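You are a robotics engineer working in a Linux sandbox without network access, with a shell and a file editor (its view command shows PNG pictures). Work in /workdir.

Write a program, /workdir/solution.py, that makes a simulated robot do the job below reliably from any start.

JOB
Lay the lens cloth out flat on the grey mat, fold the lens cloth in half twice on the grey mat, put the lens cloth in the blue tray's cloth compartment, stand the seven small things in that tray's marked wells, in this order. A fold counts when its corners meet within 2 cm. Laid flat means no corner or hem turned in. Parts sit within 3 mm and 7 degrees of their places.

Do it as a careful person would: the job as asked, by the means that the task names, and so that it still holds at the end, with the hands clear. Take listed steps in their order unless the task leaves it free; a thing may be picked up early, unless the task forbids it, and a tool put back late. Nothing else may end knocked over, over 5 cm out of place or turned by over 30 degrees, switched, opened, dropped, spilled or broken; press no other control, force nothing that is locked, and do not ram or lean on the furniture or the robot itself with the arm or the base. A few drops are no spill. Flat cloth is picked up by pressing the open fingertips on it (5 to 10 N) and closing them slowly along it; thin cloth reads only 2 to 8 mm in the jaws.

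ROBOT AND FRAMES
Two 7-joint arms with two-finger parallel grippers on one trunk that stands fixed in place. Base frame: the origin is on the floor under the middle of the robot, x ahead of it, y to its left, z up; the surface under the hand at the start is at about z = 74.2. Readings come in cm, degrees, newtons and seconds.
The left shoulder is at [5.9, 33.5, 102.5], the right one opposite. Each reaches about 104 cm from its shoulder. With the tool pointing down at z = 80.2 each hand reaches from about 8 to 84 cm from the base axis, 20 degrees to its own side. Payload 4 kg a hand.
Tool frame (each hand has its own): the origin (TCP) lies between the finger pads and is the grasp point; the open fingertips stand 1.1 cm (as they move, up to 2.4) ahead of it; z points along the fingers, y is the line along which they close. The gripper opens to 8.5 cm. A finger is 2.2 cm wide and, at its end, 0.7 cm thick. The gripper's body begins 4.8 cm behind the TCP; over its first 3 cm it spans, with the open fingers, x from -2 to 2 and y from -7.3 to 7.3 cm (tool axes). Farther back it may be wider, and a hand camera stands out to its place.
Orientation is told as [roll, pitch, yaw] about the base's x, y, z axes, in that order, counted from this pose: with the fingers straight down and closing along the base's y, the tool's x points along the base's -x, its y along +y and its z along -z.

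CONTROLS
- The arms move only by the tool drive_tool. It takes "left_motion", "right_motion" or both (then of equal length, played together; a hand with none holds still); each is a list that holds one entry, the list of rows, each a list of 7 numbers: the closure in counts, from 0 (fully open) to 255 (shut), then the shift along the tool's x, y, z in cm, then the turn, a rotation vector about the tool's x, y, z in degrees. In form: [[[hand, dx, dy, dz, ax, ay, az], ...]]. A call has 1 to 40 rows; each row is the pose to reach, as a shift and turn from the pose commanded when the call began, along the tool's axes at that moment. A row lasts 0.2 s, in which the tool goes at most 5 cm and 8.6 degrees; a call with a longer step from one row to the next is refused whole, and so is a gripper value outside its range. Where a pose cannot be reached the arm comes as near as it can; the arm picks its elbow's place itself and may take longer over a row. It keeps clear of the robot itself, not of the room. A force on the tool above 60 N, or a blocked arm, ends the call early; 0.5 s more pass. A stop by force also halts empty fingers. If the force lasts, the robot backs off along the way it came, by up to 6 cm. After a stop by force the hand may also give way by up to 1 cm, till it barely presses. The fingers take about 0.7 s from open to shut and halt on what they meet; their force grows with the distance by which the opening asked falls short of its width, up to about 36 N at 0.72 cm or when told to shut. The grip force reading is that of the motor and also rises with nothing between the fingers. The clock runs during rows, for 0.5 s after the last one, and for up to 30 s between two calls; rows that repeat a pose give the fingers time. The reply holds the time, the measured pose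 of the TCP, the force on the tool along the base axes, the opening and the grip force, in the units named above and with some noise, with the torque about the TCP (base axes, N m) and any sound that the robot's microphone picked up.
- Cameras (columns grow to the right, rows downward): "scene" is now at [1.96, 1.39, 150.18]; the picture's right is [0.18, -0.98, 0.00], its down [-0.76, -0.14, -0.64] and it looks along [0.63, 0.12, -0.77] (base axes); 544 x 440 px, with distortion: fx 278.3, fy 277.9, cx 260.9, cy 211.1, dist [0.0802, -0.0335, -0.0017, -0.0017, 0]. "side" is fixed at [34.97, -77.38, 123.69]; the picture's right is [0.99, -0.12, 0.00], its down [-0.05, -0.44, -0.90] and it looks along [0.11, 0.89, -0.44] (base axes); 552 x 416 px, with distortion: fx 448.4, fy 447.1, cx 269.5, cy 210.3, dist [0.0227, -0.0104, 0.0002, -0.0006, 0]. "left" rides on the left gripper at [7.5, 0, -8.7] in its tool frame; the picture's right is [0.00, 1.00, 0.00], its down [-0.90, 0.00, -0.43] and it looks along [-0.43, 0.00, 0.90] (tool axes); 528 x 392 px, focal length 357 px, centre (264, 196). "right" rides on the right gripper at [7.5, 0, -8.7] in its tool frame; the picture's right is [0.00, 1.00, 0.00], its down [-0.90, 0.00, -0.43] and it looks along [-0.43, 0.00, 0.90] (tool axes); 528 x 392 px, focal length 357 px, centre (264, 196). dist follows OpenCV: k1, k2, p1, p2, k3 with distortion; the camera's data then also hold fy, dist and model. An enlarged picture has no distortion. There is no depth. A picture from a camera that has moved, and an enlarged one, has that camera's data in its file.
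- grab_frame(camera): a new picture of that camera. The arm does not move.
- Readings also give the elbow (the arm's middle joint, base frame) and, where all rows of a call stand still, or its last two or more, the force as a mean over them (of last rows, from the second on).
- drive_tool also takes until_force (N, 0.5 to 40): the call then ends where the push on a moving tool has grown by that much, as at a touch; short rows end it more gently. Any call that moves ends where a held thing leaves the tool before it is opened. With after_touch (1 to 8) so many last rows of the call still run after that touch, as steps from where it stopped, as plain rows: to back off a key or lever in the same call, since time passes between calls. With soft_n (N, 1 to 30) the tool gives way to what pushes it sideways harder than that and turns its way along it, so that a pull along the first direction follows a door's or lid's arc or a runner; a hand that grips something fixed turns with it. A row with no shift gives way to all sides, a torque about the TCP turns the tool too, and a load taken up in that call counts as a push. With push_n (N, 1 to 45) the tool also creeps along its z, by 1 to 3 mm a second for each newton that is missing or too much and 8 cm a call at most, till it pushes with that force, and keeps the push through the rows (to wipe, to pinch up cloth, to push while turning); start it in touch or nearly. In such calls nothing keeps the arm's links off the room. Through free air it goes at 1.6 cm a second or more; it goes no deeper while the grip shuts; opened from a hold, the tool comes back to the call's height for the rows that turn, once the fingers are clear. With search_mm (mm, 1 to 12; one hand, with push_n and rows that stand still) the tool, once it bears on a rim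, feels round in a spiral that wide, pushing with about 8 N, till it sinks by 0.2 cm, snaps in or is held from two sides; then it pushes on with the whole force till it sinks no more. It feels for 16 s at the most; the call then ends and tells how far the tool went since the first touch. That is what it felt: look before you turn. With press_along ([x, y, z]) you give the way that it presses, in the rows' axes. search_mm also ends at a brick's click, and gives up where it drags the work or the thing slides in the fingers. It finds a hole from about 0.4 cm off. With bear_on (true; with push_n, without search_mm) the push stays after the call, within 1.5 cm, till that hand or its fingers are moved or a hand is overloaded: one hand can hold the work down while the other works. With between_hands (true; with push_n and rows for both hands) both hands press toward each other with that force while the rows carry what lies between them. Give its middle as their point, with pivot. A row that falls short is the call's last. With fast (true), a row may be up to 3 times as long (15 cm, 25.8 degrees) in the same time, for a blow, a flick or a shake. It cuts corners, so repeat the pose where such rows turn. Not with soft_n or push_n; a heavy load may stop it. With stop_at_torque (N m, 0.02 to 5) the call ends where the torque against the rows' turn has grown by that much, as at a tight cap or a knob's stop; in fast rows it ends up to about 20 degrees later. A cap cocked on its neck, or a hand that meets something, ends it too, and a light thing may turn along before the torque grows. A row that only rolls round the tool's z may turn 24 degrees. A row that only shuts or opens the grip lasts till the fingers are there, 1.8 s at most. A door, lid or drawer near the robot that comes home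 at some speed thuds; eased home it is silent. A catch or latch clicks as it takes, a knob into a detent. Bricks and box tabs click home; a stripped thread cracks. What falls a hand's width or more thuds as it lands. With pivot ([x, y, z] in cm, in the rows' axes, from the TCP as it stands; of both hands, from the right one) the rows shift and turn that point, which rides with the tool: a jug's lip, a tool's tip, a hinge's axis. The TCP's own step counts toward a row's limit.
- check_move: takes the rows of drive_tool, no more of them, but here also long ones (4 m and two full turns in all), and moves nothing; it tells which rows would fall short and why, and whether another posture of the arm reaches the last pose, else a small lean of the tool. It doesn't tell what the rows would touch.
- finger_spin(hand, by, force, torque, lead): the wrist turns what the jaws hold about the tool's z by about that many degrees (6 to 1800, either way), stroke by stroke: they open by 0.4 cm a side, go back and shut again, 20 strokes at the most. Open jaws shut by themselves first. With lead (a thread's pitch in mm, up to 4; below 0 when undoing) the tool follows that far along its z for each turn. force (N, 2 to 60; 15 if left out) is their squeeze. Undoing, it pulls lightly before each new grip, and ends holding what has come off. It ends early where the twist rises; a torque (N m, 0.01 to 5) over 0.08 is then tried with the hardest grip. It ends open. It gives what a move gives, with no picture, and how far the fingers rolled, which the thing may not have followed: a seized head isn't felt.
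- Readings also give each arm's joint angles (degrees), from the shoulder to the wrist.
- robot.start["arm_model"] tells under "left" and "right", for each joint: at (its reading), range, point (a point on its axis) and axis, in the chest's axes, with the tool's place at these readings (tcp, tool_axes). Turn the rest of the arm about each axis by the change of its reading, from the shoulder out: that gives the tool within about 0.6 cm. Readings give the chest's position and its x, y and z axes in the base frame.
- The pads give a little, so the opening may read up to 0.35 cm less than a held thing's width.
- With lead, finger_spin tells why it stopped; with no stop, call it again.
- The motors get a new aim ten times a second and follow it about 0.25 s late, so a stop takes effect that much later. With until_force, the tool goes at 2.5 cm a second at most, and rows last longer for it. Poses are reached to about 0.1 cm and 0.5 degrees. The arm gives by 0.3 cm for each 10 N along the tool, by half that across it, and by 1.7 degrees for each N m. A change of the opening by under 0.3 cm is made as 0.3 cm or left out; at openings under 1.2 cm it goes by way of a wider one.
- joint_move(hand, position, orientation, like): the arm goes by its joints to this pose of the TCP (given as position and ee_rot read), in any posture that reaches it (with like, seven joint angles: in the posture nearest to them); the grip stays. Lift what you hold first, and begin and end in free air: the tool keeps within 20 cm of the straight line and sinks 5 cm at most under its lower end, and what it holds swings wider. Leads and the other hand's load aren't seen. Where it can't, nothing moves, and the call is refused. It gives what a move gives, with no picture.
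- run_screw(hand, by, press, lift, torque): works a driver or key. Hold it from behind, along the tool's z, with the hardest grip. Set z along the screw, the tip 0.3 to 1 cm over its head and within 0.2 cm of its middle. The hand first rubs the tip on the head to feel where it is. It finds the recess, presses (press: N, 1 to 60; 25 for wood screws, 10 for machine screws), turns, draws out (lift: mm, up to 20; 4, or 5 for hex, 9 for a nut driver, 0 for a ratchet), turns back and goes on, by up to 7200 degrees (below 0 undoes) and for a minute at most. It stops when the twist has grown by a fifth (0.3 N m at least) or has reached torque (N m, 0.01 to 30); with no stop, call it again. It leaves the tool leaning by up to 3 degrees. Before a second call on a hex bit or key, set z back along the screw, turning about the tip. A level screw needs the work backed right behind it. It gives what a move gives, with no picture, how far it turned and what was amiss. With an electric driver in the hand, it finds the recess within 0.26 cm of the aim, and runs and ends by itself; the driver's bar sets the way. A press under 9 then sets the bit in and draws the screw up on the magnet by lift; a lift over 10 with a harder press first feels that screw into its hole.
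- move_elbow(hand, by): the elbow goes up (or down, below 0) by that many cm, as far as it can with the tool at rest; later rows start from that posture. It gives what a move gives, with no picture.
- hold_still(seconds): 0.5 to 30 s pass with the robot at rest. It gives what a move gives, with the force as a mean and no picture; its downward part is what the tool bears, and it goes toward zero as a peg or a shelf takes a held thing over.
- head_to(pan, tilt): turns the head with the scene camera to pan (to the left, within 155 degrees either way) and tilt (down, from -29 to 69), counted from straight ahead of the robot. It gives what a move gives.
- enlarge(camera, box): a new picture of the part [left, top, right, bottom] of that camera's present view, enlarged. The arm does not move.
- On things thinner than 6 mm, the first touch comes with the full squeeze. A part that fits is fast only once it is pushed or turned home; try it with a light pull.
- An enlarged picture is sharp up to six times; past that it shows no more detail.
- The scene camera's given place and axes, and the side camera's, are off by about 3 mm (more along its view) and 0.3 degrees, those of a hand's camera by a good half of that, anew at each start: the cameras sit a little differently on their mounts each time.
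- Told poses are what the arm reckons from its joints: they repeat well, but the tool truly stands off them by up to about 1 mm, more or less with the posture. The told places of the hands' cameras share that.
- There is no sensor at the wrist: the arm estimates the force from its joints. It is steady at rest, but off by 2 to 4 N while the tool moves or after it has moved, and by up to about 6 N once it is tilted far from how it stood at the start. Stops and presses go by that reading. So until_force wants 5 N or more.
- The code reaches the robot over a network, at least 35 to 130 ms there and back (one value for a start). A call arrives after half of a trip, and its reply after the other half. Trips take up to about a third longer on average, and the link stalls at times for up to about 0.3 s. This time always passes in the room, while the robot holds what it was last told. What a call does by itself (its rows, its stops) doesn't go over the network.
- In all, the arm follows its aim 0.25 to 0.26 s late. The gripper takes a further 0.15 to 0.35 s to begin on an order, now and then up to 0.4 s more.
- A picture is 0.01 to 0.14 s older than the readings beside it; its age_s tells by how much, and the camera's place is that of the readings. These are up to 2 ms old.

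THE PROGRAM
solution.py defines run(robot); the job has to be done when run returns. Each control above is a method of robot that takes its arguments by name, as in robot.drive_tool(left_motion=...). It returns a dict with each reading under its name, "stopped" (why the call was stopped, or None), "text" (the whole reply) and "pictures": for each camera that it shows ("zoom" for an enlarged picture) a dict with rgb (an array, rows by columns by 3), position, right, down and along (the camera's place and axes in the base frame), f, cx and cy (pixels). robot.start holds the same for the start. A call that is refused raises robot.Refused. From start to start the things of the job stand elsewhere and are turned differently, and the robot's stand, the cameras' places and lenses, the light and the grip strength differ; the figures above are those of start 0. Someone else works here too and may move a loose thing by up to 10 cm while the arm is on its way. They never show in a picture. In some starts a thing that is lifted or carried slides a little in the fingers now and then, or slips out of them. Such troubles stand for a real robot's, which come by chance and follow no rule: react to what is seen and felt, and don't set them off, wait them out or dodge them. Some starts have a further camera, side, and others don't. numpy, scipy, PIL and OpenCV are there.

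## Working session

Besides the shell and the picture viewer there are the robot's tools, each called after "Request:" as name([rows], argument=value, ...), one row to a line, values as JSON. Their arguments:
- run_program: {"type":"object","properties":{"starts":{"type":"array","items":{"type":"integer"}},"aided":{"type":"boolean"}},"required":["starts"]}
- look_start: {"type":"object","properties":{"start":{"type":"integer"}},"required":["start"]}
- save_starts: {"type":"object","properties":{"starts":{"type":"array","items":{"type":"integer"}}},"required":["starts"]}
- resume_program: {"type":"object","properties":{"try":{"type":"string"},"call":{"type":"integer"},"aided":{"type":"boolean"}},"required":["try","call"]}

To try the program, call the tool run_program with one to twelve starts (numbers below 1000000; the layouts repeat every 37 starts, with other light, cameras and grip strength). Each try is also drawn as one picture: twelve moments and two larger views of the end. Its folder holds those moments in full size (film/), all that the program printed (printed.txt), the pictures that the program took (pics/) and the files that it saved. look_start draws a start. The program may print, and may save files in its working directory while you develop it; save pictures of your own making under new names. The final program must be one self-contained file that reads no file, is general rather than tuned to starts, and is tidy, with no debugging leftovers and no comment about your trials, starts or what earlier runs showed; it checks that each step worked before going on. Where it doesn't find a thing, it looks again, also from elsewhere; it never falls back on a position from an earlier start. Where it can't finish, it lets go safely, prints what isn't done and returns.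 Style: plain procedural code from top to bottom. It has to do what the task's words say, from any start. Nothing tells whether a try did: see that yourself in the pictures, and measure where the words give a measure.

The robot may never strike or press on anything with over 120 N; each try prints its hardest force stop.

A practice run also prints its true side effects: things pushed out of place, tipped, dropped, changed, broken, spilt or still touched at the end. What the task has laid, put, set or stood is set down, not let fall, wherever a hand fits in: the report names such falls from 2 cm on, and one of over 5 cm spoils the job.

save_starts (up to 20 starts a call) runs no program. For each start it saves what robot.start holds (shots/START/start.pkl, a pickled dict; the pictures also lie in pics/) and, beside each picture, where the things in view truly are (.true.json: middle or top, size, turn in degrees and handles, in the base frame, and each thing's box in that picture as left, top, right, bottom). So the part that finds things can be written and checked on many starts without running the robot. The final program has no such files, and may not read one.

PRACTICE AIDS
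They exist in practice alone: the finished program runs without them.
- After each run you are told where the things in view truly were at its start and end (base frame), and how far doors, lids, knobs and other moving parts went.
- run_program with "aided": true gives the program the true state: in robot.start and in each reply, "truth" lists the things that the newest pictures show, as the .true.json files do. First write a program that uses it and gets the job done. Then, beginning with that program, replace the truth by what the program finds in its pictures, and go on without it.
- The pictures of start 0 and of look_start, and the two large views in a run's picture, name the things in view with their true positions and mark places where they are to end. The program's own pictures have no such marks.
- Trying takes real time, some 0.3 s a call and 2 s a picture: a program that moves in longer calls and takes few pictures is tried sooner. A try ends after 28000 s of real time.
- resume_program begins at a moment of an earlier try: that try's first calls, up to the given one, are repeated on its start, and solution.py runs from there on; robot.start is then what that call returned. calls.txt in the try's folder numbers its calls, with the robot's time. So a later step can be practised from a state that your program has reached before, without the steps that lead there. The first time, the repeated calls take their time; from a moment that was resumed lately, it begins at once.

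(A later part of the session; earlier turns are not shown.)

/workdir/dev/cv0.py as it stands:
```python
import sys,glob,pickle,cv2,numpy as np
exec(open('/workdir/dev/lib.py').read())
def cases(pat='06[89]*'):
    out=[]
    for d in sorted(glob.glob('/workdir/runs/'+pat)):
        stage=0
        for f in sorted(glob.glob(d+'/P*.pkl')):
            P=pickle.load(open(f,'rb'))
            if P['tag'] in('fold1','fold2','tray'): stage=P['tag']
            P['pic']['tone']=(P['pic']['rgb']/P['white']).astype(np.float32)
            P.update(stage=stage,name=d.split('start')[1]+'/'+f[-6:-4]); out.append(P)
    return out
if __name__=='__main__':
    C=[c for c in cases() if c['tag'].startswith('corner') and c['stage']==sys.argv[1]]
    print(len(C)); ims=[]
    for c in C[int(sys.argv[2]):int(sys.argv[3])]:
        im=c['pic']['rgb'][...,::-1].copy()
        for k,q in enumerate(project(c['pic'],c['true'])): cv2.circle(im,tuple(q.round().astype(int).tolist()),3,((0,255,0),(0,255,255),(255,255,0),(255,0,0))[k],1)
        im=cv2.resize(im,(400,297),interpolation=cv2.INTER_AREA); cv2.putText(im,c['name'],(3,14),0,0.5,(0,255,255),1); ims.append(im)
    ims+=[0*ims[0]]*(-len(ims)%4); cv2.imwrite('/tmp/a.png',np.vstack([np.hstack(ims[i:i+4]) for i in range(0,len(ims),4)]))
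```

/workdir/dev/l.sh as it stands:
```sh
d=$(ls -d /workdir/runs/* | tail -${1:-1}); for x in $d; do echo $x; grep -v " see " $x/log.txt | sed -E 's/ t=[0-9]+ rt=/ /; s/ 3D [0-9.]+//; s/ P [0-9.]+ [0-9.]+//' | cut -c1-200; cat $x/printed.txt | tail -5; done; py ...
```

View /tmp/a.png

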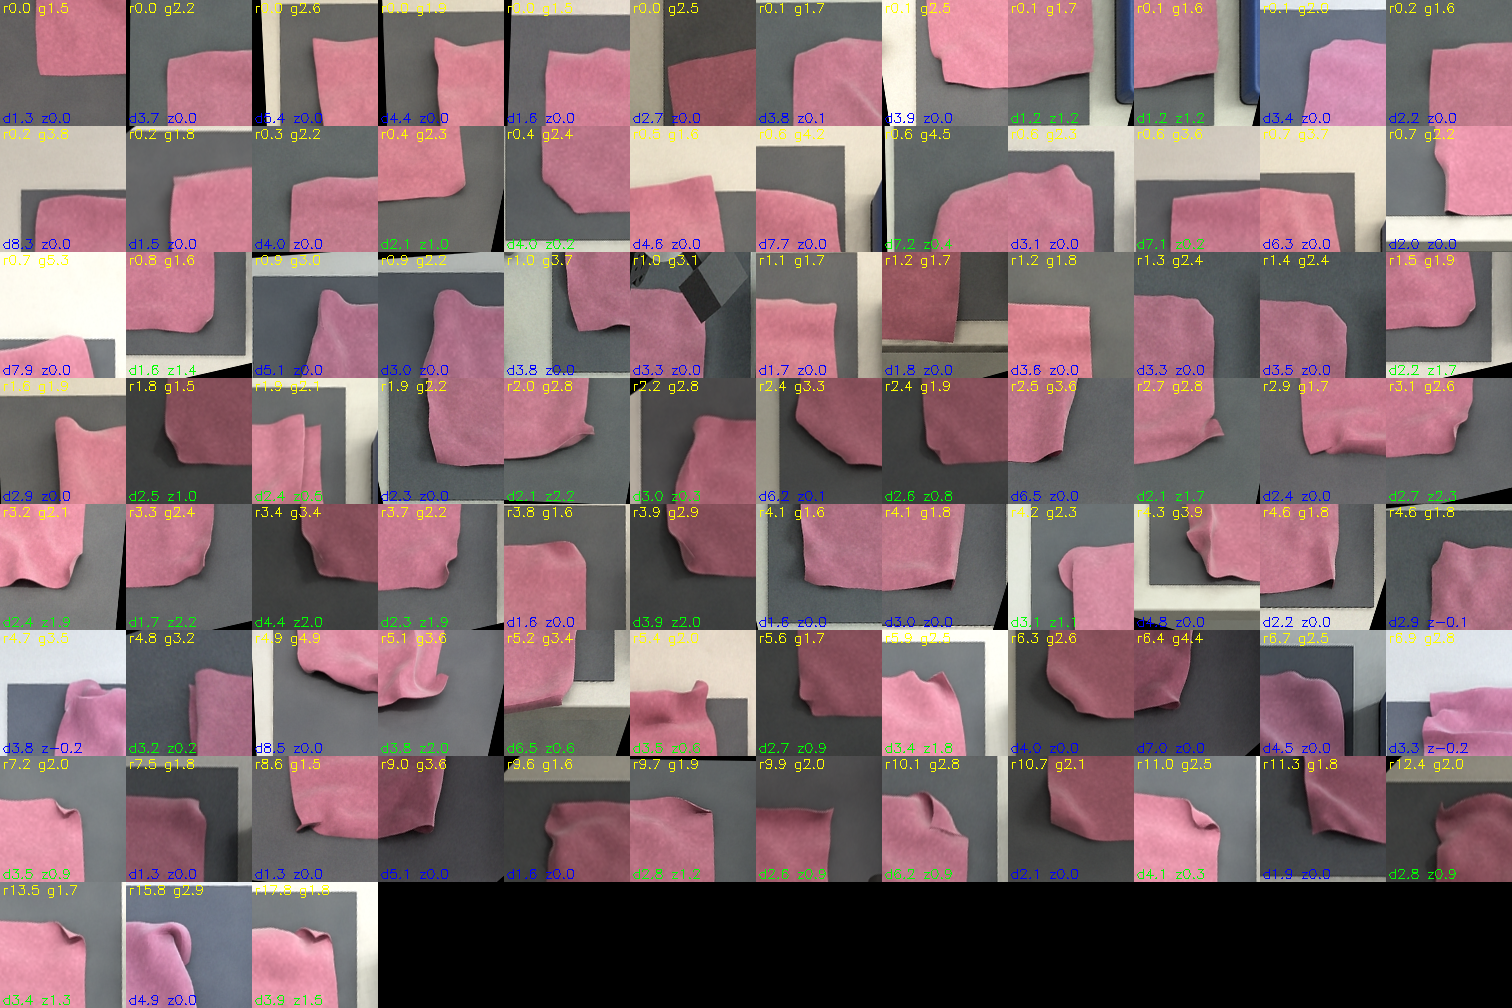

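```bash
cd /workdir; cat dev/cv1.py; for s in 386 387 388 390 392; do echo == $s; grep -E "FOLD1|corner [lr]|stroke|SQUARED|RESULT|FOLD2" runs/071_start$s/log.txt | sed -E 's/ t=[0-9]+ rt=[0-9]+//; s/ 3D [0-9.]+//; s/ XY.*//' | cut -c1-190 | head -24; done
```

```text
exec(open('/workdir/dev/cv0.py').read().split("if __name__")[0])
FINE=0.04
def edge_marks(light, inside, slope):
    """From 0 to 1: how plainly a layer's edge that runs at about 45 degrees, up or down by slope, shows at each place."""
    fine=[ndimage.gaussian_filter(light,1.2,order=o) for o in ((2,0),(1,0))]
    steps=fine[1]-ndimage.gaussian_filter(light,4,order=(1,0))
    marks=0
    for raw in (fine[0],steps):
        best=0
        for a in range(20,71,10):
            line=np.zeros((25,25),np.uint8); d=np.round(12*toward(slope*a)).astype(int)
            cv2.line(line,(12-d).tolist(),(12+d).tolist(),1)
            along=cv2.filter2D(raw,-1,line/line.sum())
            best=np.maximum(best,along/(1.5*np.median(abs(along[inside]))))
        marks=np.maximum(marks,np.clip((best-K0)/K1,0,1))
    return marks
K0,K1=3.5,4
def read_corner(pic,corner,inward):
    v,u=np.meshgrid(np.arange(-4,7,FINE),np.arange(-6,6,FINE),indexing="ij")
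    grid=vec(corner[:2],corner[2])+v[...,None]*vec(inward,0)+u[...,None]*vec(left_of(inward),0)
    pink=sample(pic,pinkness(pic),grid,np.nan); cloth=ndimage.binary_fill_holes(largest(pink>0.5))
    light=np.log(cv2.remap(pic["tone"].sum(-1),*np.moveaxis(project(pic,grid).astype(np.float32),-1,0),cv2.INTER_LINEAR,borderMode=cv2.BORDER_REPLICATE)+0.02)
    inside=ndimage.binary_erosion(cloth,iterations=5); border=cloth&~ndimage.binary_erosion(cloth|np.isnan(pink),iterations=3,border_value=1)
    sums=[];M=[]
    for slope in (-1,1):
        marks=np.maximum(edge_marks(light,inside,slope)*cloth,border); M.append(marks)
        deeper=ndimage.maximum_filter1d(np.roll(marks,-7,0)*(v<6.5),100,axis=0,origin=-50,mode="constant")
        worth=(marks-0.8*deeper-(~cloth&~np.isnan(pink)))[:,::2]
        worth=worth[:,::-slope]
        total=worth.copy()
        for k in range(1,total.shape[1]):
            total[:,k]+=0.96*ndimage.maximum_filter1d(np.roll(total[:,k-1],-1),4,origin=-2,mode="constant")
        sums.append(total[:,::-slope])
    score=np.minimum(*sums)+0.3*(sums[0]+sums[1])
    i,j=np.unravel_index(score.argmax(),score.shape)
    top=grid[i,2*j,:2]
    edge=max(cv2.findContours(cloth.astype(np.uint8),cv2.RETR_EXTERNAL,cv2.CHAIN_APPROX_NONE)[0],key=len)
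    poly=cv2.approxPolyDP(edge,0.12/FINE,True)[:,0]; tips=[]
    for a,b,c in zip(np.roll(poly,1,0),poly,np.roll(poly,-1,0)):
        turn=wrap(heading(b-a)-heading(c-b)); out=unit(unit(b-a)+unit(b-c))
        if turn>50 and out[1]<-0.6 and not np.isnan(pink[max(b[1]-4,0):b[1]+5,max(b[0]-4,0):b[0]+5]).any(): tips.append(grid[b[1],b[0],:2])
    return top,tips,score.max(),grid,np.maximum(*M)
if __name__=='__main__':
    C=[c for c in cases() if c['tag'].startswith('corner') and c['stage']==sys.argv[1]]; ims=[]
    print(len(C))
    for c in C[int(sys.argv[2]):int(sys.argv[3])]:
        co,inw,sl=c['extra']; co=vec(co[:2],co[2] if sys.argv[1]!='fold1' else 74.5); top,tips,sc,g,m=read_corner(c['pic'],co,inw)
        im=sample(c['pic'],c['pic']['rgb'],g)[...,::-1].copy(); im=(im*(1-0.6*m[...,None])).astype(np.uint8)
        px=lambda q:(int(((q[:2]-co[:2])@left_of(inw)+6)/FINE),int(((q[:2]-co[:2])@inw+4)/FINE))
        T=on_level(c['pic'],project(c['pic'],c['true']),co[2]); k=3 if sys.argv[1]!='fold1' or 'left' in c['tag'] else 1
        for n,q in enumerate(T): cv2.circle(im,px(q),3,((0,255,0),(0,255,255),(255,255,0),(255,0,0))[n],1)
        cv2.drawMarker(im,px(top),(255,255,255),cv2.MARKER_CROSS,14,1)
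        for t in tips: cv2.drawMarker(im,px(t),(0,0,255),cv2.MARKER_SQUARE,7,1)
        cv2.putText(im,"%s e%.1f s%.0f"%(c['name'],norm(top-T[k]),sc),(3,14),0,0.5,(0,255,255),1); ims.append(im[:240,20:280] if 0 else cv2.resize(im,(266,244),interpolation=cv2.INTER_AREA))
    ims+=[0*ims[0]]*(-len(ims)%6); cv2.imwrite('/tmp/a.png',np.vstack([np.hstack(ims[i:i+6]) for i in range(0,len(ims),6)]))
== 386
   stroke [ 9.  13.4] [10.8  2.5] z 74.49
#123 FOLD1 [15.3 30.5] [ -3.4 -16.7] [[0.0,0.0,0.0],[-0.1,0.7,0.1],[-1.0,29.2,0.2],[-0.3,30.6,0.3]] P 0.7 1.6
#127   corner l top [-3.6 13.9] tips [[0.2, -0.0], [-0.7, -1.4]] [ -3.4 -16.7] [[0.0,0.0,0.0],[-0.1,0.7,0.1],[-1.0,29.2,0.2],[-0.3,30.6,0.3]] P 0.7 1.6
   stroke [-1.5 11.8] [-0.7 -1.4] z 74.22
#135   corner l NONE [ -3.4 -16.7] [[0.0,0.0,0.0],[-0.1,0.7,0.1],[-1.0,29.2,0.4],[-0.7,29.8,0.7]] P 0.7 0.7
#135 RESULT False [ -3.4 -16.7] [[0.0,0.0,0.0],[-0.1,0.7,0.1],[-1.0,29.2,0.4],[-0.7,29.8,0.7]] P 0.7 0.7
#186 FOLD1 [15.4 30.4] [ -2.9 -16.2] [[0.0,0.0,0.0],[-0.6,0.7,0.0],[-0.6,29.9,0.2],[-0.4,30.4,0.3]] P 0.9 0.5
#190   corner l top [-3.3 14.2] tips [[0.1, -0.0]] [ -2.9 -16.2] [[0.0,0.0,0.0],[-0.6,0.7,0.0],[-0.6,29.9,0.2],[-0.4,30.4,0.3]] P 0.9 0.5
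#194   corner r top [ -3.5 -15.4] tips [[0.1, 0.0], [0.7, -0.7]] [ -2.9 -16.2] [[0.0,0.0,0.0],[-0.6,0.7,0.0],[-0.6,29.9,0.2],[-0.4,30.4,0.3]] P 0.9 0.5
   stroke [ -1.4 -13.3] [ 0.7 -0.7] z 74.22
#202   corner r top [ -2.8 -16. ] tips [[-0.0, 0.0]] [ -2.9 -16.2] [[0.0,0.0,0.0],[0.1,0.1,0.1],[-0.6,29.9,0.2],[-0.8,29.8,0.3]] P 0.1 0.2
#206   corner l top [-3.4 13.7] tips [[0.0, 0.0]] [ -2.9 -16.2] [[0.0,0.0,0.0],[0.1,0.1,0.1],[-0.6,29.9,0.2],[-0.8,29.8,0.3]] P 0.1 0.2
#209 SQUARED [15.1 30.2] [ -2.9 -16.2] [[0.0,0.0,0.0],[0.1,0.1,0.1],[-0.6,29.9,0.2],[-0.8,29.8,0.3]] P 0.1 0.2
#235 FOLD2 [15.9 15.3] [-3.   7.3] [[0.0,0.0,0.2],[0.8,-0.4,0.0],[-0.5,0.2,0.8],[-0.2,-0.6,1.2]] P 0.9 0.9
#242   corner r top [-2.6  6.6] tips [[-0.6, 0.8]] [-3.   7.3] [[0.0,0.0,0.2],[0.8,-0.4,0.0],[-0.5,0.2,0.8],[-0.2,-0.6,1.2]] P 0.9 0.9
#266   corner r top [-13.9 -26.7] tips [[0.1, 1.8]] [-14.  -24.9] [[0.0,0.0,0.5],[0.8,0.1,0.2],[-0.1,-0.4,1.2],[-0.3,-1.8,0.9]] P 0.8 1.4
   stroke [-12.2 -28.5] [0.1 2. ] z 74.56
#274   corner r top [-13.6 -24.8] tips [[-0.1, 1.0]] [-13.8 -23.9] [[0.0,0.0,0.4],[0.6,-0.9,0.2],[-0.1,-0.1,0.9],[-0.3,-1.0,0.9]] P 1.1 0.9
#274 RESULT True [-13.8 -23.9] [[0.0,0.0,0.4],[0.6,-0.9,0.2],[-0.1,-0.1,0.9],[-0.3,-1.0,0.9]] P 1.1 0.9
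== 387
   stroke [-8.2  6.3] [-6.5 12.2] z 74.49
   stroke [-19.2   2.3] [-7.  -0.8] z 74.49
   stroke [-14.1   7.8] [-7.8 11.7] z 74.36
   stroke [-16.2  -0.5] [-13.7  -1. ] z 74.36
   stroke [-11.1   9.7] [-2.6  5.5] z 74.49
   stroke [ 10.7 -14.1] [ 5.1 -2.4] z 74.49
   stroke [-5.5  5.7] [-4.5  4.8] z 74.36
   stroke [-12.2  11.9] [-4.7  4. ] z 74.49
   stroke [-16.3  14.4] [-4.1  4.3] z 74.36
#305 FOLD1 [14.8 29.8] [ -3.4 -16. ] [[0.0,0.0,0.0],[0.1,-0.3,0.4],[0.2,29.7,0.1],[0.5,29.3,0.6]] P 0.3 0.5
#309   corner l top [-2.8 13.3] tips [[-0.5, 0.5]] [ -3.4 -16. ] [[0.0,0.0,0.0],[0.1,-0.3,0.4],[0.2,29.7,0.1],[0.5,29.3,0.6]] P 0.3 0.5
#313   corner r top [ -3.2 -16.1] tips [[-0.1, 0.0]] [ -3.4 -16. ] [[0.0,0.0,0.0],[0.1,-0.3,0.4],[0.2,29.7,0.1],[0.5,29.3,0.6]] P 0.3 0.5
#316 SQUARED [14.8 29.8] [ -3.4 -16. ] [[0.0,0.0,0.0],[0.1,-0.3,0.4],[0.2,29.7,0.1],[0.5,29.3,0.6]] P 0.3 0.5
#352 FOLD2 [15.6 14.8] [-2.4  7.2] [[0.0,0.0,0.1],[-0.5,-0.6,0.0],[-1.4,0.4,0.9],[1.0,-0.5,1.1]] P 0.8 2.6
#359   corner r top [0.4 6.6] tips [[-4.0, 0.6]] [-2.4  7.2] [[0.0,0.0,0.1],[-0.5,-0.6,0.0],[-1.4,0.4,0.9],[1.0,-0.5,1.1]] P 0.8 2.6
   stroke [2.2 4.9] [-3.6  0.7] z 74.36
#367   corner r NONE [-5.2  7.2] [[0.0,0.0,0.0],[2.3,-0.6,0.0],[-1.6,0.1,0.6],[0.6,-0.6,0.7]] P 2.4 2.3
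#367 RESULT False [-5.2  7.2] [[0.0,0.0,0.0],[2.3,-0.6,0.0],[-1.6,0.1,0.6],[0.6,-0.6,0.7]] P 2.4 2.3
== 388
   stroke [-6.3  6. ] [-6.9  0.9] z 74.49
   stroke [9.6 7.9] [1.9 7. ] z 74.49
   stroke [-8.2  1.2] [-3.1  6.7] z 74.36
#340 FOLD1 [15.1 31. ] [ -4.6 -11.1] [[0.0,0.0,0.1],[2.2,-0.9,1.1],[1.7,29.5,0.4],[1.8,28.0,0.5]] P 2.4 1.5
#344   corner l top [-2.8 16.5] tips [[-0.0, 1.8]] [ -4.6 -11.1] [[0.0,0.0,0.1],[2.2,-0.9,1.1],[1.7,29.5,0.4],[1.8,28.0,0.5]] P 2.4 1.5
   stroke [-0.7 14.4] [-0.   1.8] z 74.22
#352   corner l top [-2.8 18.1] tips [[-0.1, 0.3]] [ -4.6 -11.1] [[0.0,0.0,0.1],[1.2,0.4,0.4],[1.7,29.5,0.2],[1.7,29.5,0.4]] P 1.3 0.0
#356   corner r top [ -0.1 -11.2] tips [[-4.2, 0.2]] [ -4.6 -11.1] [[0.0,0.0,0.1],[1.2,0.4,0.4],[1.7,29.5,0.2],[1.7,29.5,0.4]] P 1.3 0.0
   stroke [ 2.  -9.1] [-4.2  0.2] z 74.22
#364   corner r top [ -4.1 -10.1] tips [[-2.0, 0.6], [-0.1, -0.9]] [ -4.6 -11.2] [[0.0,0.0,0.1],[-1.7,1.5,0.0],[1.6,29.7,0.1],[1.6,30.0,0.2]] P 2.3 0.3
   stroke [-2. -8.] [-2.   0.6] z 74.22
#372   corner r top [ -4.4 -10. ] tips [[-2.9, 1.4], [0.0, -0.9]] [ -4.6 -11.2] [[0.0,0.0,0.1],[-2.9,2.3,0.0],[1.6,29.7,0.1],[1.5,30.2,0.2]] P 3.7 0.5
   stroke [-2.3 -7.9] [-2.9  1.4] z 74.22
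#380   corner r top [-7.  -8.2] tips [[-1.9, 0.7], [2.7, -2.8]] [ -4.6 -11.2] [[0.0,0.0,0.1],[-4.9,3.9,0.0],[1.6,29.7,0.1],[1.5,30.5,0.2]] P 6.3 0.8
#384   corner l top [-3.  18.9] tips [[-0.0, 0.3]] [ -4.6 -11.2] [[0.0,0.0,0.1],[-4.9,3.9,0.0],[1.6,29.7,0.1],[1.5,30.5,0.2]] P 6.3 0.8
#384 RESULT False [ -4.6 -11.2] [[0.0,0.0,0.1],[-4.9,3.9,0.0],[1.6,29.7,0.1],[1.5,30.5,0.2]] P 6.3 0.8
   stroke [7.1 8.2] [7.4 2.9] z 74.49
   stroke [-10.1 -16.5] [-5.6 -3.3] z 74.49
   stroke [7.5 7.7] [5.2 3.4] z 74.36
#491 FOLD1 [15.1 30. ] [ -3.1 -11.5] [[0.0,0.0,0.9],[-0.0,-0.7,1.6],[1.3,28.5,1.5],[-0.1,28.7,1.0]] P 0.7 1.4
#495   corner l top [-2.8 16.5] tips [[-0.1, 0.2]] [ -3.1 -11.5] [[0.0,0.0,0.9],[-0.0,-0.7,1.6],[1.3,28.5,1.5],[-0.1,28.7,1.0]] P 0.7 1.4
#499   corner r NONE [ -3.1 -11.5] [[0.0,0.0,0.9],[-0.0,-0.7,1.6],[1.3,28.5,1.5],[-0.1,28.7,1.0]] P 0.7 1.4
#499 RESULT False [ -3.1 -11.5] [[0.0,0.0,0.9],[-0.0,-0.7,1.6],[1.3,28.5,1.5],[-0.1,28.7,1.0]] P 0.7 1.4
   stroke [4.  8.2] [8.3 8.7] z 74.49
== 390
   stroke [ 9.4 13.4] [7.4 2.6] z 74.49
   stroke [11.3 11.7] [5.  2.5] z 74.36
#188 FOLD1 [13.8 30. ] [-14.7 -13.5] [[0.0,0.0,0.0],[-0.1,0.2,0.0],[0.4,29.5,0.8],[0.4,29.3,1.7]] P 0.2 0.2
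#192   corner l NONE [-14.7 -13.5] [[0.0,0.0,0.0],[-0.1,0.2,0.0],[0.4,29.5,0.8],[0.4,29.3,1.7]] P 0.2 0.2
#192 RESULT False [-14.7 -13.5] [[0.0,0.0,0.0],[-0.1,0.2,0.0],[0.4,29.5,0.8],[0.4,29.3,1.7]] P 0.2 0.2
#243 RESULT False [-14.8 -16.9] [[0.0,0.0,0.0],[0.9,-1.8,0.0],[11.4,17.3,0.1],[10.7,16.5,0.8]] P 2.0 1.1
   stroke [-6.7 12.1] [-4.1  4.6] z 74.49
#345 FOLD1 [13.9 30. ] [-14.9 -13.3] [[0.0,0.0,0.0],[0.1,-0.1,0.0],[0.9,29.7,1.1],[0.6,28.9,1.8]] P 0.1 0.9
#349   corner l NONE [-14.9 -13.3] [[0.0,0.0,0.0],[0.1,-0.1,0.0],[0.9,29.7,1.1],[0.6,28.9,1.8]] P 0.1 0.9
#349 RESULT False [-14.9 -13.3] [[0.0,0.0,0.0],[0.1,-0.1,0.0],[0.9,29.7,1.1],[0.6,28.9,1.8]] P 0.1 0.9
   stroke [10.8 12. ] [4.5 4.2] z 74.49
   stroke [11.3 11.9] [4.  4.3] z 74.36
   stroke [-11.6 -12.3] [-5.  -2.7] z 74.49
   stroke [-11.6 -12.3] [-5.  -2.7] z 74.36
   stroke [-10.4 -11. ] [-4.1 -4.6] z 74.49
   stroke [-10.  -11.6] [-4.6 -4. ] z 74.36
== 392
#137 FOLD1 [15.3 30.1] [ -3.1 -12.5] [[0.0,0.0,0.6],[-0.2,0.3,0.5],[-0.9,28.9,0.0],[-0.2,29.8,0.2]] P 0.4 1.1
#141   corner l top [-2.9 17. ] tips [[-0.1, 0.1], [-0.9, -0.7]] [ -3.1 -12.5] [[0.0,0.0,0.6],[-0.2,0.3,0.5],[-0.9,28.9,0.0],[-0.2,29.8,0.2]] P 0.4 1.1
   stroke [-0.8 14.9] [-0.9 -0.7] z 74.22
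#149   corner l top [-3.8 16.3] tips [[0.0, 0.1]] [ -3.1 -12.5] [[0.0,0.0,0.6],[-0.2,0.3,0.5],[-0.9,29.0,0.0],[-1.0,29.1,0.6]] P 0.4 0.1
#153   corner r NONE [ -3.1 -12.5] [[0.0,0.0,0.6],[-0.2,0.3,0.5],[-0.9,29.0,0.0],[-1.0,29.1,0.6]] P 0.4 0.1
#153 RESULT False [ -3.1 -12.5] [[0.0,0.0,0.6],[-0.2,0.3,0.5],[-0.9,29.0,0.0],[-1.0,29.1,0.6]] P 0.4 0.1
   stroke [ 9.3 12.2] [5.  5.7] z 74.49
   stroke [15.9 11.2] [3.3 4.8] z 74.36
#245 FOLD1 [14.9 29.8] [ -3.3 -12.2] [[0.0,0.0,0.1],[0.1,-0.1,0.2],[-0.1,29.1,0.0],[0.1,29.2,1.7]] P 0.1 0.2
#249   corner l top [-2.6 16.4] tips [[-0.6, 0.4]] [ -3.3 -12.2] [[0.0,0.0,0.1],[0.1,-0.1,0.2],[-0.1,29.1,0.0],[0.1,29.2,1.7]] P 0.1 0.2
   stroke [-0.5 14.2] [-0.6  0.4] z 74.22
#257   corner l top [-3.  17.3] tips [[-0.2, -0.0]] [ -3.3 -12.2] [[0.0,0.0,0.1],[0.2,0.0,0.2],[-0.0,29.5,0.0],[-0.4,29.5,1.2]] P 0.2 0.4
#261   corner r top [ -3.6 -12.1] tips [[0.0, -0.0]] [ -3.3 -12.2] [[0.0,0.0,0.1],[0.2,0.0,0.2],[-0.0,29.5,0.0],[-0.4,29.5,1.2]] P 0.2 0.4
#264 SQUARED [15.1 29.9] [ -3.3 -12.2] [[0.0,0.0,0.1],[0.2,0.0,0.2],[-0.0,29.5,0.0],[-0.4,29.5,1.2]] P 0.2 0.4
#290 FOLD2 [16. 16.] [-1.2  7.7] [[0.0,0.0,0.0],[-0.6,-0.7,0.0],[-2.0,1.1,0.0],[-2.0,0.7,0.9]] P 0.9 0.4
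#297   corner r top [-2.9  8.4] tips [[-0.2, 0.7]] [-1.2  7.7] [[0.0,0.0,0.0],[-0.6,-0.7,0.0],[-2.0,1.1,0.0],[-2.0,0.7,0.9]] P 0.9 0.4
#321   corner r top [-14.8 -26.3] tips [[0.4, 2.3], [-0.4, -0.1]] [-13.3 -24.1] [[0.0,0.0,0.3],[-0.2,0.1,0.2],[-1.2,-0.1,0.2],[-2.1,-2.4,1.4]] P 0.2 2.5
   stroke [-13.1 -28. ] [0.9 1.2] z 74.56
#329   corner r top [-14.  -25.2] tips [[0.0, 2.0]] [-12.8 -23.6] [[0.0,0.0,0.2],[-0.7,-0.4,0.3],[-1.3,0.2,0.2],[-1.9,-1.6,1.4]] P 0.8 1.9
   stroke [-13.6 -23.6] [-0.1 -2.4] z 74.37
#337   corner r top [-14.3 -29. ] tips [[0.4, 5.1]] [-13.  -24.2] [[0.0,0.0,0.3],[-0.5,0.1,0.2],[-1.0,0.2,0.2],[-1.8,-2.6,1.2]] P 0.5 2.9
#337 RESULT False [-13.  -24.2] [[0.0,0.0,0.3],[-0.5,0.1,0.2],[-1.0,0.2,0.2],[-1.8,-2.6,1.2]] P 0.5 2.9
#458 FOLD1 [15.1 29.9] [ -3.  -12.2] [[0.0,0.0,0.0],[-0.2,0.1,0.0],[-0.4,29.4,0.0],[0.2,28.8,0.8]] P 0.2 0.8
#462   corner l top [-2.4 16.2] tips [[-0.8, 0.9]] [ -3.  -12.2] [[0.0,0.0,0.0],[-0.2,0.1,0.0],[-0.4,29.4,0.0],[0.2,28.8,0.8]] P 0.2 0.8
```

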